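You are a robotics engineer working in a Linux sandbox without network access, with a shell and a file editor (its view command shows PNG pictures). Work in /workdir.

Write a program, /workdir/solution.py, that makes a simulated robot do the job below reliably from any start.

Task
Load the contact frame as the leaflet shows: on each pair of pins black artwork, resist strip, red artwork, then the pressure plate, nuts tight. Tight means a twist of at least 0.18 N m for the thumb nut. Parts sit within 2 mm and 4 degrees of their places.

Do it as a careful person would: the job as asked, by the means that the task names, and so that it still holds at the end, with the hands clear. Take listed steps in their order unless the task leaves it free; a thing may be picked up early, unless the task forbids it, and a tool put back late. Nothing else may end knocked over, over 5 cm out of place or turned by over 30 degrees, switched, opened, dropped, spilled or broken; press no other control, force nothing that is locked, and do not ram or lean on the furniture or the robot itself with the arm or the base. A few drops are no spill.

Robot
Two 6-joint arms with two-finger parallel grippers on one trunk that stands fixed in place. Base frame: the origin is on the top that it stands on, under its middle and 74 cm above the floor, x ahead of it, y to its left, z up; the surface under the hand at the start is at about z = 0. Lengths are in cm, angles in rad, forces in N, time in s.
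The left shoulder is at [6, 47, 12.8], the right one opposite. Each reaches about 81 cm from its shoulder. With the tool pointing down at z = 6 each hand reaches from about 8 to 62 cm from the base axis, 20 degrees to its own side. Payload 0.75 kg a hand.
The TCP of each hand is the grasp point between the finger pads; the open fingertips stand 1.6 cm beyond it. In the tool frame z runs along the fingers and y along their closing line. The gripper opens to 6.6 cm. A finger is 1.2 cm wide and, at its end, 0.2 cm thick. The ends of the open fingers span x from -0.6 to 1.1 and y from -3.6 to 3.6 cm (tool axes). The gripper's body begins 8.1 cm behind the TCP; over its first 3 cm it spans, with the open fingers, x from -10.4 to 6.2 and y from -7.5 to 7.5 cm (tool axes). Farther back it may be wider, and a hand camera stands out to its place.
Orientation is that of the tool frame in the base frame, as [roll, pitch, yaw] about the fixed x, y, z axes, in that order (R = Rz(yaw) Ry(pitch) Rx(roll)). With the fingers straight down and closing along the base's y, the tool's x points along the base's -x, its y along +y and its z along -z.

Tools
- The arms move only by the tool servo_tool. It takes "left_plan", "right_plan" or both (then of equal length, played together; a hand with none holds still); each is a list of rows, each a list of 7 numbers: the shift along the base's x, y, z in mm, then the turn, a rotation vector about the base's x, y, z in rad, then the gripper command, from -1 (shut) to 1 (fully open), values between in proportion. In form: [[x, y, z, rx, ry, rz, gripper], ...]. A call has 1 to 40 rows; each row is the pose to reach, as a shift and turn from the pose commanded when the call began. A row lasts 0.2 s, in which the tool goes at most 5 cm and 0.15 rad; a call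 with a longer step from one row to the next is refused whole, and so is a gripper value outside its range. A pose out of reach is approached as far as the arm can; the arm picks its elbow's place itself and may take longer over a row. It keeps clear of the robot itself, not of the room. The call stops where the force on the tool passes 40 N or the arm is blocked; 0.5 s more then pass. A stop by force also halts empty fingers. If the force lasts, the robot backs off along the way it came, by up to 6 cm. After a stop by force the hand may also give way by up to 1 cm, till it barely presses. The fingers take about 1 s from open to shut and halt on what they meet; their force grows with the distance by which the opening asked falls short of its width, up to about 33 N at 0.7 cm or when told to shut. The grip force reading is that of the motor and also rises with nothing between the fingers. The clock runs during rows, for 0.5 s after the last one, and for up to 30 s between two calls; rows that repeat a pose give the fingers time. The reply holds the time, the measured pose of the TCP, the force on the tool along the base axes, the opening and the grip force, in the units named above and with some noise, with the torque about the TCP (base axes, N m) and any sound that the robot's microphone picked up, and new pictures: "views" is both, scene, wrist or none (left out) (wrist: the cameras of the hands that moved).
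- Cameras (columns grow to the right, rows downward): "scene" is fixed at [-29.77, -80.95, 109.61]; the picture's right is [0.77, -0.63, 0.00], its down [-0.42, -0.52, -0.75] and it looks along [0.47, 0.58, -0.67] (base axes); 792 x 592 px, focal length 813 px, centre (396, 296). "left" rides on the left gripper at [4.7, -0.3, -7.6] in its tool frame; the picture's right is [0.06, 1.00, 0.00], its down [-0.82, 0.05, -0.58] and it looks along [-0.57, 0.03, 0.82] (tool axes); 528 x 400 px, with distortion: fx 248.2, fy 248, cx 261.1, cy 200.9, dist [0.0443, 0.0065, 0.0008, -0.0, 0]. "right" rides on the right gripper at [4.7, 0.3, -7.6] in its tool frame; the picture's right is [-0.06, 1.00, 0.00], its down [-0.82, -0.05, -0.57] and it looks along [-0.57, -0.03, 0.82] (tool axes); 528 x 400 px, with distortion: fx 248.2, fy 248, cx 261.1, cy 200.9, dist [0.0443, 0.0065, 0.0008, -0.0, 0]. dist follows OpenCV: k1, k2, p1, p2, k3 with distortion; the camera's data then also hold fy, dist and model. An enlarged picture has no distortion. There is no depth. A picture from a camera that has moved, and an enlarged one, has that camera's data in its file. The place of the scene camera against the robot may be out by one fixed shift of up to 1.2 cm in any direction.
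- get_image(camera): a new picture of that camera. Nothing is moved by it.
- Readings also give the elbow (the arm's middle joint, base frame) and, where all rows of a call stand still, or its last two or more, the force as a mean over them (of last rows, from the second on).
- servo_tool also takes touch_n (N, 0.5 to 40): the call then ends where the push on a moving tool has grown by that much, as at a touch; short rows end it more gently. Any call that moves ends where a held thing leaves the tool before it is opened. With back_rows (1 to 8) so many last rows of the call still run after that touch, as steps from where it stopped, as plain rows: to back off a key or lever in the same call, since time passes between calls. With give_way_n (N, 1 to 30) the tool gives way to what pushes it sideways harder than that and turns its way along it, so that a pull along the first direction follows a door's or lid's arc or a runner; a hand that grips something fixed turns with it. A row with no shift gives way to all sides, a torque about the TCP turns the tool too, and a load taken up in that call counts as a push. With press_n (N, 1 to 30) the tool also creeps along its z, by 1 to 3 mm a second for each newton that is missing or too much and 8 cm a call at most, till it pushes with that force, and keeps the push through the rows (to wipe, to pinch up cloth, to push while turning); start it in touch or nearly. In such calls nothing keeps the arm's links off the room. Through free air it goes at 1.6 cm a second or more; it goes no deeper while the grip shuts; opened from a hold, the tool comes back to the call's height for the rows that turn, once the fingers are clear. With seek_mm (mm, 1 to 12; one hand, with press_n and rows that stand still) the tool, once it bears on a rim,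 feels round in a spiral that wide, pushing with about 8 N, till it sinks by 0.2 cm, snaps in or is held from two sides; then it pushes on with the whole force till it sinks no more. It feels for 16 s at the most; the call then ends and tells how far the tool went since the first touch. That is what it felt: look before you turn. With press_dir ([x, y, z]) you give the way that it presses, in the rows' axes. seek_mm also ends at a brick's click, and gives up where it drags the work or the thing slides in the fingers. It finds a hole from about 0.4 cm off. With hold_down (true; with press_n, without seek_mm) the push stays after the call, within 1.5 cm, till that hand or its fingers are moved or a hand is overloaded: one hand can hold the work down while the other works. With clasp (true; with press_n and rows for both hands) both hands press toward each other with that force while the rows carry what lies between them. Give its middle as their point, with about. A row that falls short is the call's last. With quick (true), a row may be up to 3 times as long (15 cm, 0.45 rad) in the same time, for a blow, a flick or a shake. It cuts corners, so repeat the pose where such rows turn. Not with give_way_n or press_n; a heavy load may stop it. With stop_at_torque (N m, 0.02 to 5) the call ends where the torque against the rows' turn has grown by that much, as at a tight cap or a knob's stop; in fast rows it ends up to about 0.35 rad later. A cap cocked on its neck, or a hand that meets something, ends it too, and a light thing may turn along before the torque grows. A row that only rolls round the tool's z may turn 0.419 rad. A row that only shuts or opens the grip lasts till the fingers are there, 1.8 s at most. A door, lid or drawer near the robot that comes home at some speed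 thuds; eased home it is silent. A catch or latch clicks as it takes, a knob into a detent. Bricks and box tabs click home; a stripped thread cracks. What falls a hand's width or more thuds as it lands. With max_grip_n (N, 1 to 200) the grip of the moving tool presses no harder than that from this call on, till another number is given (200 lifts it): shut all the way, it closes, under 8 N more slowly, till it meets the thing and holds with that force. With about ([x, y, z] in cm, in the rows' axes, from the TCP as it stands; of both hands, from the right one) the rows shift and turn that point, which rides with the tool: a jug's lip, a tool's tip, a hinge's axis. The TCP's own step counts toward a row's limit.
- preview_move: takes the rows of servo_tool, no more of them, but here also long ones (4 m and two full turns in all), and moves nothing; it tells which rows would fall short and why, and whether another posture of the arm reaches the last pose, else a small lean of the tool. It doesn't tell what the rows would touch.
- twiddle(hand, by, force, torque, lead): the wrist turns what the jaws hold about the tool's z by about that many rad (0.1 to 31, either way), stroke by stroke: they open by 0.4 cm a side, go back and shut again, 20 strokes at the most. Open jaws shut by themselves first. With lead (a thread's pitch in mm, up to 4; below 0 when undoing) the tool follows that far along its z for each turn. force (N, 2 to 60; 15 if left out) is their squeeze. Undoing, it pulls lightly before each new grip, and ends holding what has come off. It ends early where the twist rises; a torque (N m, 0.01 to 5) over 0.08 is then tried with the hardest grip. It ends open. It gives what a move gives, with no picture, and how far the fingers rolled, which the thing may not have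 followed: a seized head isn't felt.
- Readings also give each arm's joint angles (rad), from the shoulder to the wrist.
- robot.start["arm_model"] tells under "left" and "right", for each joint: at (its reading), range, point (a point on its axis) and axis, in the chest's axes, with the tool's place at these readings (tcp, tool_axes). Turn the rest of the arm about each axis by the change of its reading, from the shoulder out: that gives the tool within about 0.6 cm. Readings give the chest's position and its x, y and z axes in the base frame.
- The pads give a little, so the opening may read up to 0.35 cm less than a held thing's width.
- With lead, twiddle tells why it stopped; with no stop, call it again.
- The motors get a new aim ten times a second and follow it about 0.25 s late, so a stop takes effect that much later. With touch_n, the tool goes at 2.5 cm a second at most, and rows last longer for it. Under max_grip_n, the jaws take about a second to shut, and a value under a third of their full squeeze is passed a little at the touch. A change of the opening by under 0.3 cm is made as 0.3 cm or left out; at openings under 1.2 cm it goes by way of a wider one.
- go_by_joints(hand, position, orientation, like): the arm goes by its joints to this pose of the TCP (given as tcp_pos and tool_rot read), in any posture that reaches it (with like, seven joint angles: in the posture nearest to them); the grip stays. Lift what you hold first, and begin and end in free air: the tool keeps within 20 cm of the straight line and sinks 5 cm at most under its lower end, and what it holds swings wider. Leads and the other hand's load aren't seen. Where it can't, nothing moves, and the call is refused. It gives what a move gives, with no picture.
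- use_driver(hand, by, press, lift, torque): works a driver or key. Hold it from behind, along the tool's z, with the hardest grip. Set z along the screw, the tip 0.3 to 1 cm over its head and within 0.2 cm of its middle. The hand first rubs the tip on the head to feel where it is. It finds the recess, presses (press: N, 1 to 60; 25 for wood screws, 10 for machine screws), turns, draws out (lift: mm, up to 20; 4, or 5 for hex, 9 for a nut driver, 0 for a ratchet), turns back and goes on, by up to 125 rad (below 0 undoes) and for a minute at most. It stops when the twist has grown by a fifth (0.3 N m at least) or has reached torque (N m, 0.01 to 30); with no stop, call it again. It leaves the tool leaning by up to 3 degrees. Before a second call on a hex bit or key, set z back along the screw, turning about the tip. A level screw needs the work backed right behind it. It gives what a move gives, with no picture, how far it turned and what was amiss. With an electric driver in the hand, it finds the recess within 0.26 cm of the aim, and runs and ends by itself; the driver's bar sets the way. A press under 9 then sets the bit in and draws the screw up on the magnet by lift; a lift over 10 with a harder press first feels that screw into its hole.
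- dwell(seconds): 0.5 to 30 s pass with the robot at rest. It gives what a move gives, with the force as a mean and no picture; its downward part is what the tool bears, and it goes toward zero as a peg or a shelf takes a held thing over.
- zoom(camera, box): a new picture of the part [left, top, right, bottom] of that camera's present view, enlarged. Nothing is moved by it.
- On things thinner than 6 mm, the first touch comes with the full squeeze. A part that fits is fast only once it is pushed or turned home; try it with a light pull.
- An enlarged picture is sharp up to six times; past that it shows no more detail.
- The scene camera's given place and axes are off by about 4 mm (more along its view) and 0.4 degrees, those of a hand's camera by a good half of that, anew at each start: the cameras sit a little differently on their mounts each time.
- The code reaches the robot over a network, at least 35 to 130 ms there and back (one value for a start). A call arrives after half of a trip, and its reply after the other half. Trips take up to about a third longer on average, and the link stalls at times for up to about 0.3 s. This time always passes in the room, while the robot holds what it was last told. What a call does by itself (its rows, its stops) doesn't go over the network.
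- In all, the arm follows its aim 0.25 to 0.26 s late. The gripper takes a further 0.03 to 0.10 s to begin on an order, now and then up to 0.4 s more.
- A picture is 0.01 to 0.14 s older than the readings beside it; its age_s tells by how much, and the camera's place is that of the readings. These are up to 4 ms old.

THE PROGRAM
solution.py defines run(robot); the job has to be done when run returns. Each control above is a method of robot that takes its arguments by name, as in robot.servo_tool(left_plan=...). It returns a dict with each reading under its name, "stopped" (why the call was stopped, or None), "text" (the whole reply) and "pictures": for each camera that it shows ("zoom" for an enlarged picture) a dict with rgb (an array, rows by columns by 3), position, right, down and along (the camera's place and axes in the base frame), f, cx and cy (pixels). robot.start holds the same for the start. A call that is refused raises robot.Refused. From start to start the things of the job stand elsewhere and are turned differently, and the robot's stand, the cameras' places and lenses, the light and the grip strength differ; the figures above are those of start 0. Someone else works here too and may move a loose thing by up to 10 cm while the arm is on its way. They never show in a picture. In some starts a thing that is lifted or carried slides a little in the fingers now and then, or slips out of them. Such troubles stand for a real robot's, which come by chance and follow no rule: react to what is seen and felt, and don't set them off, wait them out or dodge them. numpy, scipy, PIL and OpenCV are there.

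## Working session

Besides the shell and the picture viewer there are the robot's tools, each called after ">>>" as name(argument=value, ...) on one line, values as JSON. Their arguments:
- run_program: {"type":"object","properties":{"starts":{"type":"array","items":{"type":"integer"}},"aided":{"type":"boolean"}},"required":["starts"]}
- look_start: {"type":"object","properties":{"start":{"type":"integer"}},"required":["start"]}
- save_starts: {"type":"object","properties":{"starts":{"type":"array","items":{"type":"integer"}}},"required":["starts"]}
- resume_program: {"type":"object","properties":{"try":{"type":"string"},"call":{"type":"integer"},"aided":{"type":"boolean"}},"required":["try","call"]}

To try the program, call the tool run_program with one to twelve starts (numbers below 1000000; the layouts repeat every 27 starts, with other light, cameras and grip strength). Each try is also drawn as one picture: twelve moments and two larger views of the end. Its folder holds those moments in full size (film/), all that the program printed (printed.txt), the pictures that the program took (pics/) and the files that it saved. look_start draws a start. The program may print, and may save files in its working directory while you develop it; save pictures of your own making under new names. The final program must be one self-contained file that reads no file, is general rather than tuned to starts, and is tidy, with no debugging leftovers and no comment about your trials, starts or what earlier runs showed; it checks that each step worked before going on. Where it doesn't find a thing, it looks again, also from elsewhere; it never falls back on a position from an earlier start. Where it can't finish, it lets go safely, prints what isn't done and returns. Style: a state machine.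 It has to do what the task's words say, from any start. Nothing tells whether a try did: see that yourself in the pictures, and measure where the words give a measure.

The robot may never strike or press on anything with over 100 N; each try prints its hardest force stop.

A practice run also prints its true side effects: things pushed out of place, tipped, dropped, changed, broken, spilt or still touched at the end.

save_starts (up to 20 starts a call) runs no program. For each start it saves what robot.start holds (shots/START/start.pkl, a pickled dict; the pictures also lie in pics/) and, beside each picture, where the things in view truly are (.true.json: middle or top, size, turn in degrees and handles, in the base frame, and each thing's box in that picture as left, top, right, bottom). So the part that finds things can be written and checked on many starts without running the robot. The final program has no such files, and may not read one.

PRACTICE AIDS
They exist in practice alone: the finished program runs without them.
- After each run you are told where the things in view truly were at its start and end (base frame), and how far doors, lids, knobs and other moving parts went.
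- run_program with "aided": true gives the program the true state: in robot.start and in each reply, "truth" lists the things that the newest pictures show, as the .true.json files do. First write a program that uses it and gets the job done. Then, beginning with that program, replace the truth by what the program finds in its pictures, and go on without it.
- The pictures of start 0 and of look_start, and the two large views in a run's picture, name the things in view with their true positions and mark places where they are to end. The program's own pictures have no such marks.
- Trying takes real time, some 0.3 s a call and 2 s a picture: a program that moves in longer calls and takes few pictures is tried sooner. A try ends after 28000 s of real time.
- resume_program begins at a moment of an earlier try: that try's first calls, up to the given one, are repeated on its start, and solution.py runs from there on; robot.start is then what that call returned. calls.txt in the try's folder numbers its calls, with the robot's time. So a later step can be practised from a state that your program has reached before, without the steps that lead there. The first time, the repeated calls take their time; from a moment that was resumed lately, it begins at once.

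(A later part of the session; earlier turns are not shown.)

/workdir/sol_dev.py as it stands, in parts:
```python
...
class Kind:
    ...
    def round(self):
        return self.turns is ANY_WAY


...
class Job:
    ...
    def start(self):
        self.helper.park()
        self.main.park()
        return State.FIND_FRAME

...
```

```bash
cd /workdir && cat > /tmp/t.py <<'E'
from sol_dev import *
import glob
for f in sorted(glob.glob('shots/*/start.pkl'),key=lambda f:int(f.split('/')[1])):
    st=pickle.load(open(f,'rb')); n=int(f.split('/')[1])
    print(n,n%27,*[(np.round(st[s+'_tcp_pos']).astype(int).tolist(),np.round(st[s+'_tool_rot'],1).tolist(),np.round(np.delete(st[s+'_joint angles'],2),1).tolist()) for s in ('left','right')])
E
PYTHONPATH=.:$PYTHONPATH python3 /tmp/t.py | sed 's/, /,/g' | awk 'NR<=28 || /^195/'; ls shots | wc -l
```

```text
0 0 ([33,39,26],[3.1,-0.0,3.1],[0.3,-0.2,1.7,0.0,1.7,0.3]) ([40,-47,20],[-3.1,-0.0,3.1],[0.0,-0.1,1.7,-0.0,1.5,0.0])
1 1 ([32,36,34],[3.1,-0.0,-3.1],[0.4,-0.2,1.4,0.0,1.9,0.4]) ([40,-47,20],[-3.1,-0.0,-3.1],[0.0,-0.1,1.7,-0.0,1.5,0.0])
2 2 ([31,49,26],[-3.1,-0.0,3.1],[-0.1,-0.3,1.8,-0.0,1.7,-0.1]) ([40,-47,20],[-3.1,-0.0,3.1],[0.0,-0.1,1.7,-0.0,1.5,0.0])
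3 3 ([31,43,33],[-3.1,-0.0,3.1],[0.2,-0.3,1.5,0.0,1.9,0.2]) ([40,-47,21],[3.1,-0.0,3.1],[0.0,-0.1,1.7,0.0,1.5,0.0])
4 4 ([37,45,27],[3.1,-0.0,3.1],[0.1,-0.2,1.6,-0.0,1.7,0.1]) ([40,-47,20],[-3.1,-0.0,-3.1],[0.0,-0.1,1.7,-0.0,1.5,-0.0])
5 5 ([34,37,32],[3.1,-0.0,-3.1],[0.4,-0.1,1.4,-0.0,1.9,0.3]) ([29,0,21],[-3.1,-0.0,-3.1],[1.1,0.7,0.5,0.0,1.9,1.1])
6 6 ([32,37,25],[3.1,-0.0,3.1],[0.4,-0.2,1.8,-0.0,1.6,0.4]) ([40,-47,20],[-3.1,-0.0,3.1],[0.0,-0.1,1.7,-0.0,1.5,0.0])
7 7 ([33,47,25],[3.1,-0.0,-3.1],[-0.0,-0.3,1.8,-0.0,1.6,-0.0]) ([40,-47,20],[3.1,-0.0,-3.1],[0.0,-0.1,1.7,0.0,1.5,-0.0])
8 8 ([34,47,27],[3.1,-0.0,-3.1],[0.0,-0.2,1.7,-0.0,1.7,0.0]) ([29,1,21],[-3.1,-0.0,-3.1],[1.1,0.8,0.3,0.0,2.0,1.1])
9 9 ([33,42,26],[3.1,-0.0,3.1],[0.2,-0.3,1.7,-0.0,1.7,0.2]) ([40,-47,20],[-3.1,-0.0,-3.1],[0.0,-0.1,1.7,-0.0,1.5,-0.0])
10 10 ([34,49,27],[-3.1,-0.0,-3.1],[-0.1,-0.2,1.7,0.0,1.7,-0.1]) ([40,-47,20],[-3.1,-0.0,-3.1],[0.0,-0.1,1.7,-0.0,1.5,-0.0])
11 11 ([32,48,25],[3.1,-0.0,-3.1],[-0.0,-0.3,1.8,-0.0,1.6,-0.0]) ([40,-47,20],[-3.1,-0.0,-3.1],[0.0,-0.1,1.7,-0.0,1.5,0.0])
12 12 ([34,44,34],[-3.1,-0.0,-3.1],[0.1,-0.2,1.4,0.0,1.9,0.1]) ([29,0,21],[-3.1,-0.0,-3.1],[1.1,0.7,0.5,0.0,1.9,1.1])
13 13 ([34,40,28],[3.1,-0.0,3.1],[0.3,-0.2,1.6,0.0,1.7,0.3]) ([29,1,21],[-3.1,-0.0,-3.1],[1.1,0.8,0.3,0.0,2.0,1.1])
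14 14 ([30,40,34],[3.1,-0.0,3.1],[0.3,-0.3,1.5,0.0,2.0,0.3]) ([29,1,21],[-3.1,-0.0,-3.1],[1.1,0.9,0.2,0.0,2.1,1.1])
15 15 ([32,49,32],[3.1,-0.0,-3.1],[-0.1,-0.3,1.5,-0.0,1.9,-0.1]) ([29,0,22],[-3.1,-0.0,-3.1],[1.1,0.7,0.5,0.0,1.9,1.1])
16 16 ([29,43,28],[3.1,-0.0,3.1],[0.2,-0.4,1.8,-0.0,1.8,0.2]) ([40,-47,20],[-3.1,-0.0,-3.1],[0.0,-0.1,1.7,-0.0,1.5,-0.0])
17 17 ([35,43,24],[3.1,-0.0,3.1],[0.1,-0.2,1.8,-0.0,1.6,0.1]) ([29,1,21],[-3.1,-0.0,-3.1],[1.1,0.9,0.2,0.0,2.1,1.1])
18 18 ([38,43,27],[3.1,-0.0,3.1],[0.1,-0.1,1.6,-0.0,1.7,0.1]) ([40,-47,20],[3.1,-0.0,3.1],[0.0,-0.1,1.7,0.0,1.5,0.0])
19 19 ([39,40,30],[3.1,-0.0,-3.1],[0.2,-0.1,1.4,-0.0,1.8,0.2]) ([29,0,21],[-3.1,-0.0,-3.1],[1.1,0.7,0.5,0.0,1.9,1.1])
20 20 ([34,40,33],[3.1,-0.0,3.1],[0.2,-0.2,1.4,0.0,1.9,0.2]) ([40,-47,20],[-3.1,-0.0,-3.1],[0.0,-0.1,1.7,-0.0,1.5,-0.0])
21 21 ([29,41,28],[3.1,-0.0,-3.1],[0.3,-0.4,1.8,0.0,1.8,0.3]) ([40,-47,20],[-3.1,-0.0,-3.1],[0.0,-0.1,1.7,-0.0,1.5,0.0])
22 22 ([32,41,29],[3.1,-0.0,3.1],[0.2,-0.3,1.7,-0.0,1.8,0.2]) ([40,-47,20],[-3.1,-0.0,-3.1],[-0.0,-0.1,1.7,-0.0,1.5,-0.0])
23 23 ([27,32,31],[3.1,-0.0,3.1],[0.6,-0.3,1.6,0.0,1.8,0.6]) ([40,-47,20],[-3.1,-0.0,-3.1],[0.0,-0.1,1.7,-0.0,1.5,0.0])
24 24 ([35,46,29],[3.1,-0.0,3.1],[0.1,-0.2,1.6,0.0,1.8,0.0]) ([40,-47,20],[-3.1,-0.0,3.1],[0.0,-0.1,1.7,-0.0,1.5,0.0])
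25 25 ([33,49,29],[3.1,-0.0,-3.1],[-0.1,-0.3,1.6,-0.0,1.8,-0.1]) ([29,1,21],[-3.1,-0.0,-3.1],[1.1,0.8,0.4,0.0,2.0,1.1])
26 26 ([36,39,26],[3.1,-0.0,3.1],[0.3,-0.1,1.6,0.0,1.7,0.3]) ([40,-47,20],[-3.1,-0.0,3.1],[0.0,-0.1,1.7,-0.0,1.5,0.0])
27 0 ([30,33,35],[3.1,-0.0,-3.1],[0.5,-0.2,1.4,0.0,2.0,0.5]) ([29,1,22],[-3.1,-0.0,-3.1],[1.1,0.8,0.4,0.0,2.0,1.1])
195 6 ([39,42,27],[3.1,-0.0,3.1],[0.2,-0.1,1.5,-0.0,1.7,0.2]) ([29,1,21],[-3.1,-0.0,-3.1],[1.1,0.9,0.2,0.0,2.1,1.1])
51
```

```bash
cd /workdir && wc -l src/*.py && cat src/40_arm.py
```

```text
   90 src/10_geom.py
  287 src/20_edges.py
  125 src/30_shapes.py
  109 src/33_kinds.py
  142 src/35_search.py
  428 src/40_arm.py
  139 src/50_bench.py
  429 src/60_hand.py
  303 src/70_job.py
 2052 total
# ---------------------------------------------------------------------------
# An arm: its kinematics, their calibration from pictures, and its moves
# ---------------------------------------------------------------------------

DOWN = np.diag([-1.0, 1.0, -1.0])
FINGERTIP = np.array([0.28, 0.0, 1.62])     # middle of the fingers' ends, in tool axes
TRAVEL_HEIGHT = 9.0


class Trouble(Exception):
    """A step did not work out; the text says what was seen or felt."""


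class NotSeen(Trouble):
    def __init__(self, thing):
        super().__init__(f"the {thing.kind.name} is not seen at {thing.at.round(1)}")
        self.thing = thing


class BadHold(Trouble):
    """The load cannot be put in its place as it lies in the fingers."""


class Stopped(Trouble):
    """The robot ended a move early."""


def hand_axes(heading, lean=0.0):
    """Fingers down, the hand camera looking toward heading; lean swings its gaze downward."""
    return rot(Z_AXIS * heading) @ rot(Y_AXIS * lean) @ DOWN


def fingertips_at(point, heading, lean=0.0):
    R = hand_axes(heading, lean)
    return pose(point - R @ FINGERTIP, R)


def twists(axes, points, at):
    """Columns: the shift of point at and the turn, for a unit turn about each axis."""
    return np.vstack([np.cross(axes, at - points).T, np.transpose(axes)])


class Chain:
    """The six joints as the robot describes them."""

    def __init__(self, start, side):
        model, chest = start["arm_model"][side], np.array(start["chest position"])
        self.used = [k for k, axis in enumerate(model["axis"]) if norm(axis) > 0.5]
        self.at, self.range = (np.array(model[key])[self.used] for key in ("at", "range"))
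        self.points = np.array(model["point"])[self.used] + chest
        self.axes = unit(np.array(model["axis"])[self.used])
        axes = Rotation.from_matrix(np.transpose(model["tool_axes"])).as_matrix()
        self.tool = pose(model["tcp"] + chest, axes)
        self.shoulder = self.points[1]
        self.low = self.range[:, 0] + (0.03, 0.03, 0.35, 1.4, 2.0, 0.03)
        self.high = self.range[:, 1] - (0.03, 0.03, 0.03, 1.4, 0.03, 0.03)

    def forward(self, q):
        """The tool's pose, and the axes of the joints with a point on each."""
        T, axes, points = np.eye(4), [], []
        for axis, point, angle in zip(self.axes, self.points, q - self.at):
            axes.append(T[:3, :3] @ axis)
            points.append(T[:3, :3] @ point + T[:3, 3])
            R = rot(axis * angle)
            T = T @ pose(point - R @ point, R)
        return T @ self.tool, np.array(axes), np.array(points)

    def solve(self, T, q):
        """The joint angles near q that give pose T, or None."""
        for _ in range(40):
            now, axes, points = self.forward(q)
            gap = pose_gap(now, T)
            if np.abs(gap).max() < 1e-5:
                return np.r_[q[:5], wrap(q[5])]
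            step = np.linalg.lstsq(twists(axes, points, now[:3, 3]), gap, rcond=1e-6)[0]
            q = q + step * min(1.0, 0.4 / np.abs(step[:5]).max())
        return None

    def posture(self, T):
        """The elbow-up joint angles for pose T, or None where they come near a limit."""
        here, there = (P[:2, 3] - self.shoulder[:2] for P in (self.tool, T))
        swing = wrap(np.arctan2(there[1], there[0]) - np.arctan2(here[1], here[0]))
        q = np.array([self.at[0] + swing * self.axes[0, 2], 0.2, 1.5, 0.0, 1.4, 0.0])
        gap = pose_gap(self.forward(q)[0], T)
        q[5] = gap[5]
        q = self.solve(T, q)
        return q if q is not None and np.all((q > self.low) & (q < self.high)) else None

    def strain(self, q):
        """A cost that grows with the wrist's roll and toward the joints' limits and the trunk."""
        elbow, wrist = self.forward(q)[2][[2, 4], :2]
        forearm = np.linalg.norm(np.linspace(elbow, wrist, 12), axis=1).min()
        trunk = min(forearm - 18, wrist[0] - 14 + max(0, abs(wrist[1]) - 20) / 4)
        room = np.r_[np.minimum(q - self.low, self.high - q) - (0.07, 0.07, 0.15, 0.2, 0.05, 0.12), trunk]
        tight = np.maximum(1 - room / (0.2, 0.2, 0.4, 0.2, 0.2, 0.15, 2.5), 0)
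        return 0.2 * abs(q[5]) + 2.5 * tight @ tight if room.min() > 0 else np.inf


class Calibration:
    """What lies between the readings and the real arm: joint offsets, the arm's base, the camera's mount."""
    NOISE = np.r_[[0.025] * 3, [0.08 * DEG] * 3]

    def __init__(self, chain, mount):
        self.chain, self.given_mount = chain, mount
        self.prior = np.r_[[2.5 * DEG] * 6, 2.0, 2.0, 1.0, 0.5 * DEG, 0.5 * DEG, 2 * DEG, [0.2] * 3, [0.3 * DEG] * 3]
        self.covariance = np.diag(self.prior ** 2)
        self.sightings = []
        self.take(np.zeros(18))

    def take(self, values):
        self.values, self.offsets = values, values[:6]
        foot = pose(self.chain.points[0])
        self.base = moved(foot, values[6:12]) @ inv(foot)
        self.mount = moved(self.given_mount, values[12:])

    def tool(self, q):
        return self.base @ self.chain.forward(q + self.offsets)[0]

    def slopes(self, q, in_camera):
        """The pose of a thing that the camera sees so, and how each value changes it (its own axes)."""
        tool, axes, points = self.chain.forward(q + self.offsets)
        tool, axes, points = self.base @ tool, axes @ self.base[:3, :3].T, apply(self.base, points)
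        camera = tool @ self.mount
        T, R, none = camera @ in_camera, tool[:3, :3], np.zeros((3, 3))
        J = np.hstack([twists(axes, points, T[:3, 3]),
                       np.vstack([np.eye(3), none]), twists(np.eye(3), points[0], T[:3, 3]),
                       np.vstack([R, none]), twists(R.T, camera[:3, 3], T[:3, 3])])
        return T, np.kron(np.eye(2), T[:3, :3].T) @ J

    def doubt(self, q, in_camera):
        """How far off a thing's place in the camera may be, along and about its own axes."""
        J = self.slopes(q, in_camera)[1]
        return np.sqrt(np.diag(J @ self.covariance @ J.T))

    def gain(self, q, in_camera):
        """How much a sighting of a thing at that pose in the camera would teach."""
        J = self.slopes(q, in_camera)[1] / (self.NOISE * norm(in_camera[:3, 3]) / 15)[:, None]
        return np.linalg.slogdet(np.eye(6) + J @ self.covariance @ J.T)[1]

    def learn(self, q, fit, known):
        """Adds a sighting of a thing whose pose on the bench is known."""
        self.sightings.append((q, fit.T, known, np.linalg.inv(fit.covariance + np.diag(self.NOISE ** 2))))
        for _ in range(2):
            information, pull = np.diag(self.prior ** -2.0), -self.values / self.prior ** 2
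            for q, in_camera, known, weight in self.sightings:
                T, J = self.slopes(q, in_camera)
                off = inv(T) @ known
                miss = np.r_[off[:3, 3], rot_vector(off[:3, :3])]
                expected = np.linalg.inv(weight) + J @ self.covariance @ J.T
                weight = weight / (1 + miss @ np.linalg.solve(expected, miss) / 20)
                information += J.T @ weight @ J
                pull += J.T @ weight @ miss
            self.take(self.values + np.linalg.solve(information, pull))
        self.covariance = np.linalg.inv(information)


class Slack:
    """Learns how far each joint trails its command, so that the command can lead it by as much.

    The trail is made of friction, the sag under the arm's weight, a part that varies from move to
    move, and the error in the commanded pose as it is reckoned here.
    """
    SCATTER = np.array([2.0, 2.5, 4.0, 2.0, 3.0, 2.5]) * 1e-3

    def __init__(self, chain):
        self.chain = chain
        friction, sag = np.array([[2.6, 17, 6.5, 3, 4, 2.8], [0, 19, 11, 70, 35, 0]]) * 1e-3
        self.values = np.r_[np.zeros(6), friction, sag, 0, 0, 0.45, 0, -0.006, 0]
        spread = np.r_[self.SCATTER, friction / 4, sag / 3, [0.2] * 3, [0.004] * 3]
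        self.covariance = np.diag(spread ** 2)

    def slopes(self, q, sides):
        T, axes, points = self.chain.forward(q)
        lever = np.cross(axes, apply(T, (0, 0, -12)) - points)[:, 2] / 40
        load = np.r_[1, 0.18 + 0.82 * abs(lever[1]), 1, 1, 1, 1]
        own = np.eye(6)
        own[3:, 3:] = T[:3, :3]
        reckoning = np.linalg.lstsq(twists(axes, points, T[:3, 3]), own, rcond=1e-4)[0]
        return np.hstack([np.eye(6), np.diag(sides * load), np.diag(lever), -reckoning])

    def command(self, q, sides=0.0):
        """The command that holds the joints at q; sides, from -1 to 1, is which way it pulls them."""
        return q + self.slopes(q, sides) @ self.values

    def sides(self, q, command):
        middle = self.command(q)
        return (command - middle) / (self.command(q, 1.0) - middle)

    def restart(self):
        """After a stop the robot takes the measured pose as its command."""
        self.values[18:] = self.covariance[18:] = self.covariance[:, 18:] = 0
        self.covariance[18:, 18:] = np.diag(np.r_[[0.1] * 3, [0.002] * 3] ** 2)

    def learn(self, q, command, travel, last_leg):
        """After a free move: a joint that moved to the end trails by its full friction."""
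        kept = np.r_[[np.exp(-0.03 - norm(travel) / 0.25)] * 6, np.ones(18)]
        self.values *= kept
        self.covariance *= np.outer(kept, kept)
        self.covariance[:6, :6] += np.diag((1 - kept[:6] ** 2) * self.SCATTER ** 2)
        sides = self.sides(q, command)
        moving = (np.abs(last_leg) > 1.5e-3) & (travel * last_leg > 0)
        use = moving | (np.abs(sides) > 1)
        H = self.slopes(q, np.sign(np.where(moving, last_leg, sides)))[use]
        noise = np.diag((0.5 * self.SCATTER + 0.02 * np.minimum(np.abs(last_leg), 0.1))[use] ** 2)
        gain = self.covariance @ H.T @ np.linalg.inv(H @ self.covariance @ H.T + noise)
        self.values += gain @ ((command - q)[use] - H @ self.values)
        self.values[6:12] = np.maximum(self.values[6:12], 1e-3)
        self.covariance -= gain @ H @ self.covariance


class Arm:
    FINGER = np.array([(0.66, 0.0, 2.0), (0.66, 0.25, 2.0), (-0.2, 0.0, 1.75), (-0.2, 0.25, 1.75),
                       (2.35, 0.0, -4.3), (2.75, 0.5, -4.7), (2.55, 2.6, -4.2), (2.2, 2.7, -5.5),
                       (-1.0, 0.0, -3.0), (-1.0, 0.0, -6.0), (1.0, 4.0, -7.0), (2.3, 3.3, -4.6)])

    def __init__(self, robot, side):
        self.robot, self.side = robot, side
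        self.chain = Chain(robot.start, side)
        self.slack, self.grip = Slack(self.chain), 1.0
        self.shunned = []   # poses that something kept the hand from
        self.read(robot.start)
        self.command = self.chain.solve(pose(self.chain.forward(self.q)[0][:3, 3], DOWN), self.q)
        camera = View(robot.start["pictures"][side]).read_pose
        self.calibration = Calibration(self.chain, inv(self.chain.forward(self.q)[0]) @ camera)

    def read(self, reply):
        """Takes the joint angles that best agree with both the read angles and the read pose."""
        side = self.side
        R = Rotation.from_euler("xyz", reply[side + "_tool_rot"]).as_matrix()
        q = np.array(reply[side + "_joint angles"])[self.chain.used]
        T, axes, points = self.chain.forward(q)
        trust = np.array([0.04] * 3 + [0.7] * 3)
        J = twists(axes, points, T[:3, 3]) * trust[:, None]
        gap = pose_gap(T, pose(reply[side + "_tcp_pos"], R)) * trust
        self.q = q + np.linalg.solve(J.T @ J + np.eye(6), J.T @ gap)
        self.opening = reply[side + "_opening"]
        self.twist = -R[:, 2] @ reply[side + "_wrist_torque"]
        return reply

    @property
    def tool(self):
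        return self.calibration.tool(self.q)

    @property
    def camera(self):
        return self.tool @ self.calibration.mount

    def posture(self, T):
        """The joint readings at which the tool truly is at T, or None."""
        q = self.chain.posture(inv(self.calibration.base) @ T)
        return None if q is None else q - self.calibration.offsets

    def call(self, tool, **arguments):
        reply = self.read(getattr(self.robot, tool)(**arguments))
        if reply["stopped"] or "out of reach" in reply["text"]:
            self.command = self.q
            self.slack.restart()
            raise Stopped(f"the {self.side} hand stopped: {reply['stopped'] or 'out of reach'}")
        return reply

    def plan(self, commands):
        """Joint commands as rows for the robot."""
        begin, rows, turned = self.chain.forward(self.command)[0], [], np.zeros(3)
        for command in commands:
            way, short = np.split(pose_gap(begin, self.chain.forward(command)[0]), 2)
            turned = min(short, short - 2 * np.pi * unit(short), key=lambda each: norm(each - turned))
            rows.append(np.r_[10 * way, turned, self.grip].tolist())
        return {self.side + "_plan": rows}

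    def play(self, commands, **options):
        """Sends joint commands, as rows of a permitted length."""
        rows = [self.command]
        for command in commands:
            gap = pose_gap(*(self.chain.forward(c)[0] for c in (rows[-1], command)))
            count = int(max(norm(gap[:3]) / 4.4, norm(gap[3:]) / 0.138)) + 1
            rows += list(np.linspace(rows[-1], command, count + 1)[1:])
        for leg in np.array_split(rows[1:], (len(rows) + 38) // 40):
            reply = self.call("servo_tool", **self.plan(leg), **options)
            self.command = leg[-1]
        return reply

    def route(self, start, goal, stride=1):
        """Joint angles, row by row, that take the TCP straight to a goal and ease off at the end."""
        model = self.calibration
        begin, T = model.tool(start), model.tool(goal)
        span = max(norm(T[:3, 3] - begin[:3, 3]) / 3.5, norm(pose_gap(begin, T)[3:]) / 0.12,
                   np.abs(goal - start).max() / 0.12, 1e-6)
        count = int(np.ceil(span / stride))
        shares = np.arange(1, count + 1) / count
        if count > 1:
            shares = np.insert(shares, -1, 1 - 0.25 / count)
        route = []
        for share in shares:
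            q = start + share * (goal - start)
            way = pose(begin[:3, 3] + share * (T[:3, 3] - begin[:3, 3]), model.tool(q)[:3, :3])
            straight = self.chain.solve(inv(model.base) @ way, q + model.offsets)
            route.append(q if straight is None else straight - model.offsets)
        return route

    def go(self, T, touching=False):
        """Moves the tool straight to its true pose T; touching, where it may meet something."""
        goal = self.posture(T)
        if goal is None:
            raise Trouble(f"the {self.side} hand cannot reach {T[:3, 3].round(1)}")
        route = np.array([self.q, self.q] + self.route(self.q, goal))
        travels = route[2:] - route[:-2]
        resting = np.clip(self.slack.sides(self.q, self.command), -0.5, 0.5)
        sides = np.where(np.abs(travels) > 6e-4, np.sign(travels), resting)
        self.play([self.slack.command(q, side) for q, side in zip(route[2:], sides)])
        if not touching:
            self.slack.learn(self.q, self.command, self.q - route[0], travels[-1])

    def lifted(self, T, rise):
        """Pose T lifted, and drawn in or pushed out as far as the arm's reach requires."""
        inward = unit((self.chain.shoulder - T[:3, 3]) * (1, 1, 0))
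        choices = [pose(rise * (Z_AXIS + pull * inward)) @ T for pull in (0, 0.4, 0.8, -0.4, 1.4)]
        return next((P for P in choices if self.posture(P) is not None), choices[0])

    def raised(self, T):
        """Pose T lifted to travelling height."""
        rise = TRAVEL_HEIGHT - apply(T, FINGERTIP)[2]
        return self.lifted(T, rise) if rise > 1.5 else T

    def travel(self, T):
        """Goes to T over the things on the bench."""
        now = self.tool
        for waypoint in (self.raised(now), self.raised(T)):
            if waypoint is not now and waypoint is not T:
                self.go(waypoint)
        self.go(T)

    def may_travel(self, T):
        """Whether the robot would let the arm go to T, with some room to its trunk and its own base."""
        stops = [self.q] + [self.posture(P) for P in (self.raised(self.tool), self.raised(T), T)]
        if any(q is None for q in stops):
            return False
        for P, toward in product((T, self.raised(T)), (np.zeros(3), self.chain.shoulder)):
            nearer = self.posture(pose(unit((toward - T[:3, 3]) * (1, 1, 0))) @ P)
            stops += [] if nearer is None else [nearer]
        route = [q for a, b in zip(stops, stops[1:]) for q in self.route(a, b, stride=4)]
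        plan = self.plan([self.slack.command(q) for q in route[:40]])
        return "every row is in reach" in self.robot.preview_move(**plan)["text"]

    def miss(self, T, points=(FINGERTIP,)):
        """The largest sideways and vertical distances of these tool points from where T has them."""
        gaps = apply(T, points) - apply(self.tool, points)
        return np.linalg.norm(gaps[:, :2], axis=1).max(), np.abs(gaps[:, 2]).max()

    def settle(self, T, points=(FINGERTIP,), sideways=0.08, vertical=0.15, touching=False):
        """Goes to T and corrects till the tool is there within the tolerances, or gives up near it.

        With touching, a finger may meet the bench somewhat before that.
        """
        slack = copy.deepcopy(self.slack)
        for tries in range(8):
            excess = np.subtract(self.miss(T, points), (sideways, vertical))
            if excess.max() <= 0:
                return
            if tries > 2 and np.any(excess > (0.3, 0.8 if touching else 0.3)):
                self.slack = slack
                self.shunned.append(T)
                raise Trouble(f"the {self.side} hand is held off {T[:3, 3].round(1)}")
            self.go(T, touching=touching)

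    def dip_slope(self, point):
        """How a tool point moves for each radian of the shoulder alone."""
        _, axes, points = self.chain.forward(self.q + self.calibration.offsets)
        base = self.calibration.base
        return np.cross(base[:3, :3] @ axes[1], apply(self.tool, point) - apply(base, points[1]))

    def dip(self, depth, point, wiggle=0.0):
        """Lowers the tool by the shoulder alone, so that friction holds the other joints in line.

        With wiggle (cm) the waist and wrist then circle, which lets a chamfer draw the part in.
        """
        travel = np.eye(6)[1] * depth / -self.dip_slope(point)[2]
        low = self.slack.command(self.q + travel, np.sign(travel))
        commands = [low - travel * share for share in (1.0, 0.6, 0.3, 0.0)]
        if wiggle:
            swing = self.slack.values[6:12] + wiggle / np.array([40, 40, 35, 20, 22, 6])
            commands += [low + swing * (np.cos(a), 0, 0, 0, np.sin(a), np.cos(1.5 * a))
                         for a in np.arange(8) * np.pi / 2] + [low]
        self.play(commands)

    def roll(self, angle, press=False, **options):
        """Turns the last joint alone to this reading; with press, the shoulder bears down by some newtons."""
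        route = np.linspace(self.q, np.r_[self.q[:5], angle], min(int(abs(angle - self.q[5]) / 0.06) + 2, 41))
        try:
            self.play([self.slack.command(q, 1.6 * press * np.eye(6)[1]) for q in route[1:]], **options)
        except Stopped as stop:
            if "torque" not in str(stop):
                raise

    def set_fingers(self, opening, force=None):
        """Opens or shuts the fingers where the hand stands, and returns the opening that they got to."""
        self.grip = float(np.clip(2 * opening / FULL_OPENING - 1, -1, 1))
        options = {} if force is None else {"max_grip_n": force}
        resting = self.slack.command(self.q)
        self.play([resting] if opening else [(resting + self.command) / 2] * 3, **options)
        return self.opening

    def look(self):
        self.call("dwell", seconds=0.5)
        return self.mask_fingers(View(self.robot.get_image(camera=self.side)["pictures"][self.side]))

    def zoom(self, view, points, margin=0.5):
        """An enlarged view round these points (camera axes), from the same place as view."""
        pixels = view.pixels(points)
        room = margin * view.f[0] / points[:, 2].min()
        half = max((np.ptp(pixels, axis=0) / 2 + room) / view.size) * view.size
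        half = np.clip(half, view.size / 10, view.size / 2 - 1)
        middle = np.clip((pixels.min(0) + pixels.max(0)) / 2, half, view.size - half)
        box = np.rint(np.r_[middle - half, middle + half]).astype(int).tolist()
        return self.mask_fingers(View(self.robot.zoom(camera=self.side, box=box)["pictures"]["zoom"]))

    def mask_fingers(self, view):
        for side in (-1, 1):
            corners = (self.FINGER + (0, self.opening / 2, 0)) * (1, side, 1)
            seen = apply(inv(self.calibration.mount), corners)
            pixels = seen[:, :2] / np.maximum(seen[:, 2:], 0.5) * view.f + view.centre
            cv2.fillConvexPoly(view.free, cv2.convexHull(np.rint(pixels).astype(np.int32)), 0)
        view.free = cv2.erode(view.free, np.ones((7, 7), np.uint8), iterations=round(view.f[0] / 250))
        return view

    def view_pose(self, point, distance, heading, lean, row=-0.3):
        """The tool pose from which the camera has point this far off, above the fingers in its picture."""
        R = hand_axes(heading, lean)
        return pose(point - R @ apply(self.calibration.mount, distance * unit((0, row, 1))), R)
```

```bash
cd /workdir && cat src/70_job.py
```

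```text
# ---------------------------------------------------------------------------
# The job, as a state machine
# ---------------------------------------------------------------------------


class State(Enum):
    START = auto()
    FIND_FRAME = auto()
    CALIBRATE = auto()
    SURVEY = auto()
    NEXT_STEP = auto()
    FIND_PART = auto()
    PICK = auto()
    DRAW_HOLDER = auto()
    SLIDE_OUT = auto()
    LAY_DOWN = auto()
    PLACE = auto()
    CHECK = auto()
    SCREW = auto()
    INSPECT = auto()
    RECOVER = auto()
    GIVE_UP = auto()
    LEAVE = auto()
    DONE = auto()


class Job:
    TROUBLES_PER_STEP = 10
    SLIDES_PER_STEP = 3     # how often a strip may be slid out of a tight spot
    AWKWARD = 3.5           # the cost above which a grasp is left to the other hand

    def __init__(self, robot):
        self.robot, self.bench = robot, Bench()
        self.main, self.helper = (Hand(robot, side, self.bench) for side in ("left", "right"))
        self.hand = self.main           # the hand that is at work; the other one is parked
        self.seat = None                # the seat that is being filled
        self.part = None                # the loose part that is meant for it
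        self.last_seen = None           # where a part that has gone missing was
        self.frame_known = False
        self.draws_left = 2             # how often the pin holder may still be drawn out by 2 cm
        self.slides_left = self.SLIDES_PER_STEP
        first, second = self.bench.seats[-2:]
        # A nut tightened alone would tip the plate, so the first is only run down before the second is tight.
        self.screwing = [(first, 0.07)] + [(seat, None) for seat in (second, first, second, first, second)]
        self.trouble, self.troubles = None, 0
        self.faults = []

    def run(self):
        state = State.START
        while state is not State.DONE:
            try:
                state = getattr(self, state.name.lower())()
            except Exception as trouble:    # whatever it was, the hand has to get clear of the work
                print(f"{state.name}: {trouble}")
                self.trouble, self.troubles = trouble, self.troubles + 1
                state = {State.GIVE_UP: State.LEAVE, State.LEAVE: State.DONE}.get(state, State.RECOVER)
                if state is State.RECOVER and self.troubles > self.TROUBLES_PER_STEP:
                    state = State.GIVE_UP
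        self.report()

    # ----- helpers

    def use(self, hand):
        if hand is not self.hand:
            self.hand.park()
            self.hand = hand
        return hand

    def from_shoulder(self, thing):
        return norm((thing.at - self.main.chain.shoulder)[:2])

    def from_seat(self, thing):
        return norm((thing.at - self.bench.seated(self.seat).at)[:2])

    def scene_view(self):
        view = View(self.robot.get_image(camera="scene")["pictures"]["scene"])
        return view, view.read_pose

    def take_stock(self, view, camera, doubt=0.0):
        """Notes whatever a view shows of the things that are lacking."""
        bench = self.bench
        overhead = Overhead(view, camera, bench.frame.at, 40, askew=self.troubles > 0)
        if self.troubles and not doubt:     # a trouble may have shifted the frame
            for fit in overhead.find(bench.frame)[:1]:
                found = at_rest(FRAME, camera, fit)
                if norm(pose_gap(bench.frame.T, found) * (1, 1, 0, 0, 0, 10)) > 0.5:
                    bench.frame.T = found
        finds = [thing for kind in bench.lacking() for thing in overhead.things(kind, bench.needed(kind))]
        for thing in finds:
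            thing.spread += doubt
        bench.note_finds(finds)

    def search(self, kinds, near, looks):
        """Looks over the bench, from near a place outward, till none of these kinds is lacking."""
        for k, sight in enumerate(self.use(self.main).lookouts(near, self.bench.frame.at, looks)):
            self.take_stock(*sight)
            if k % 6 == 5:
                self.take_stock(*self.scene_view(), doubt=1.0)
            if not set(kinds) & set(self.bench.lacking()):
                break

    # ----- states

    def start(self):
        self.helper.park()
        self.main.park()
        return State.FIND_FRAME

    def find_frame(self):
        frame, middle = self.bench.frame, np.array([32.0, 0.0, 0.0])
        near = frame.at if self.main.calibrated else middle + (0, 15, 0)
        views = self.use(self.main).lookouts(near, middle, 3)
        for view, camera in views if self.main.calibrated else chain([self.scene_view()], views):
            fits = Overhead(view, camera, middle, 42).find(frame, shown=0.3 if self.hand.load else 0.5)
            if fits:
                frame.T = at_rest(FRAME, camera, fits[0])
                self.frame_known = True
                return State.NEXT_STEP if self.main.calibrated else State.CALIBRATE
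        raise Trouble("the contact frame is nowhere to be seen")

    def calibrate(self):
        self.main.calibrate(self.bench.frame, 10, leans=(-25, -8, 10, 28))
        return State.SURVEY

    def survey(self):
        """Looks for everything once, beginning with the far side, where the leaflet stands in the hand's way."""
        middle = self.bench.frame.at
        for view in self.main.views_of(middle + (20, 0, 0), 32, (15, 30), headings=[np.pi]):
            self.take_stock(view, self.main.camera)
        self.search(self.bench.lacking(), middle, 1)
        return State.NEXT_STEP

    def next_step(self):
        self.main.variety = self.helper.variety = 0.4 * max(self.troubles - 1, 0)
        if self.hand.load:
            return State.PLACE if self.hand is self.main else State.LAY_DOWN
        self.seat = next((seat for seat in self.bench.seats if not seat.filled), None)
        if self.seat:
            return State.FIND_PART
        return State.SCREW if self.screwing else State.INSPECT

    def find_part(self):
        kind = self.seat.kind
        if self.last_seen is not None or not self.bench.loose(kind):
            self.search([kind], self.bench.frame.at if self.last_seen is None else self.last_seen, 3)
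            self.last_seen = None
            if self.seat.tried and kind in self.bench.lacking(np.inf):
                return State.CHECK
        if not self.bench.loose(kind):
            raise Trouble(f"no {kind.name} is to be seen")
        self.part = min(self.bench.loose(kind), key=self.from_shoulder if kind is PIN else self.from_seat)
        return State.PICK

    def pick(self):
        """The main hand takes the part; where that is awkward or impossible, the helper does."""
        part, hand = self.part, self.use(self.main)
        grasp = hand.first_allowed(hand.grasps(part))
        cramped = part.kind is PIN and self.from_shoulder(part) < 16 and (grasp is None or self.troubles)
        if cramped and self.draws_left and len(self.bench.loose(PIN)) > 1:
            return State.DRAW_HOLDER
        awkward = grasp is None or grasp.cost > self.AWKWARD
        by_frame = norm(part.at - self.bench.frame.at) < 17
        stuck = grasp is None or self.troubles > (0 if awkward else 3)
        if part.kind in STRIPS and by_frame and stuck and self.slides_left:
            return State.SLIDE_OUT
        if awkward:
            other = next(iter(self.helper.grasps(part)), None)
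            if other and (grasp is None or other.cost + 1 < grasp.cost):
                hand = self.use(self.helper)
                if not hand.calibrated:
                    hand.calibrate(part, 7, leans=(-8, 10, 28, 40))
                grasp = hand.first_allowed(hand.grasps(part))
        if grasp is None:
            raise Trouble(f"the {part.kind.name} at {part.at.round(1)} cannot be reached")
        self.use(hand).pick(part, grasp.meaning)
        self.part = None
        return State.NEXT_STEP

    def draw_holder(self):
        """Draws the holder away from the arm's own base by another pin, to make room round the one that is wanted."""
        hand, bench = self.main, self.bench
        way = 2 * unit((self.part.at - hand.chain.shoulder) * (1, 1, 0))
        self.draws_left -= 1
        for pin in sorted(bench.loose(PIN), key=lambda pin: norm(pin.at - self.part.at))[1:]:
            grasp = hand.first_allowed(hand.grasps(pin))
            if grasp:
                hand.drag(pin, grasp.meaning, way)
                break
        bench.doubt(self.part)
        self.last_seen, self.part, self.troubles = self.part.at * (1, 1, 0), None, 0
        return State.NEXT_STEP

    def slide_out(self):
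        """Slides a strip that has fallen on or against the frame till one end of it stands free."""
        part, hand = self.part, self.main
        self.bench.doubt(part)
        self.slides_left -= 1

        def room_at_end(length):
            end = [(share * length, y, 0.5) for share, y in product((1.4, 1.8), (-3.5, 0, 3.5))]
            return self.bench.gaps(apply(part.T, end)).min()

        length = max((-8, 8), key=room_at_end)
        hand.slide(part, length)
        self.last_seen, self.part, self.troubles = apply(part.T, (length, 0, 0)) * (1, 1, 0), None, 1
        return State.NEXT_STEP

    def lay_down(self):
        """The hand at work lays its load where the main hand can take it with ease."""
        hand, kind = self.hand, self.hand.load.kind
        for T in self.bench.free_places(kind, hand.tool[:3, 3]):
            choice = hand.best_turn(T, 0.5)
            if choice and choice.cost < self.AWKWARD and any(
                    grasp.cost < self.AWKWARD - 1 for grasp in self.main.grasps(Thing(kind, T))):
                hand.set_down(T @ choice.meaning)
                self.troubles += 1
                return State.NEXT_STEP
        raise Trouble(f"there is no place to lay the {kind.name} down")

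    def place(self):
        self.main.insert(self.seat)
        return State.CHECK

    def check(self):
        """Looks whether the part has come to sit in its place; in doubt, also from other sides."""
        seat, hand = self.seat, self.main
        place = self.bench.seated(seat).at
        rest = seat.let_go if seat.kind is NUT else 0.0
        seat.tried = True
        if not any(hand.sees_seated(seat, rest, view) for view in chain([hand.see()], hand.views_of_seat(seat))):
            self.last_seen = place if self.last_seen is None else self.last_seen
            raise Trouble(f"the {seat.kind.name} is not in its place")
        seat.filled, self.last_seen, self.troubles, self.slides_left = True, None, 0, self.SLIDES_PER_STEP
        return State.NEXT_STEP

    def screw(self):
        """Works on the nuts in turn, till both are amply tight and the one tried last has hardly moved."""
        self.main.sight_frame()
        stroke = self.main.screw(*self.screwing[0])
        tight = all(seat.twist > AMPLE_TWIST for seat in self.bench.seats[-2:])
        self.screwing = [] if tight and stroke < 1.0 and len(self.screwing) <= 3 else self.screwing[1:]
        self.troubles = 0
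        return State.NEXT_STEP

    def inspect(self):
        """A last look at the plate and at both nuts on it."""
        hand = self.main
        hand.sight_frame()
        for seat in self.bench.seats[-3:]:
            if not any(hand.sees_seated(seat, 0.0, view) for view in hand.views_of_seat(seat)):
                self.faults.append(f"the {seat.kind.name} is not seen seated at the end")
        return State.LEAVE

    def recover(self):
        """Gets the hand clear, and drops every belief that the trouble has put in doubt."""
        hand, trouble, at_seat = self.hand, self.trouble, False
        hand.call("dwell", seconds=1.0)
        if hand.load and not hand.holds(hand.load.kind):
            self.last_seen, hand.load = (hand.tool @ hand.load.T)[:3, 3] * (1, 1, 0), None
            at_seat = hand is self.main and norm((self.bench.seated(self.seat).at - self.last_seen)[:2]) < 2
        if not hand.load and hand.grip == -1:
            hand.set_fingers(min(hand.opening + 1.5, FULL_OPENING))
        if apply(hand.tool, FINGERTIP)[2] < TRAVEL_HEIGHT - 3:
            hand.go(hand.lifted(hand.tool, 3), touching=True)
        if self.part:
            self.last_seen = self.part.at * (1, 1, 0)
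            self.bench.doubt(self.part)
            self.part = None
        if isinstance(trouble, NotSeen) and trouble.thing is self.bench.frame:
            self.frame_known = False
        if not self.frame_known:
            return State.FIND_FRAME
        if not self.main.calibrated:
            return State.CALIBRATE
        if isinstance(trouble, BadHold) and hand.load and hand.load.kind is not PIN:
            return State.LAY_DOWN
        return State.CHECK if at_seat else State.NEXT_STEP

    def give_up(self):
        hand = self.hand
        if hand.load:
            for T in self.bench.free_places(hand.load.kind, hand.tool[:3, 3]):
                choice = hand.best_turn(T, 0.5)
                if choice:
                    hand.set_down(T @ choice.meaning)
                    break
        return State.LEAVE

    def leave(self):
        self.hand.park()
        return State.DONE

    def report(self):
        seats = self.bench.seats
        left = [f"a {seat.kind.name} is not in its place" for seat in seats if not seat.filled]
        left += [f"a thumb nut was felt to hold only {seat.twist:.2f} N m"
                 for seat in seats[-2:] if seat.filled and seat.twist < TIGHT_TWIST]
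        left = list(dict.fromkeys(left + self.faults))
        print("Not done: " + "; ".join(left) + "." if left else "The contact frame is loaded and its nuts are tight.")


def run(robot):
    Job(robot).run()
```

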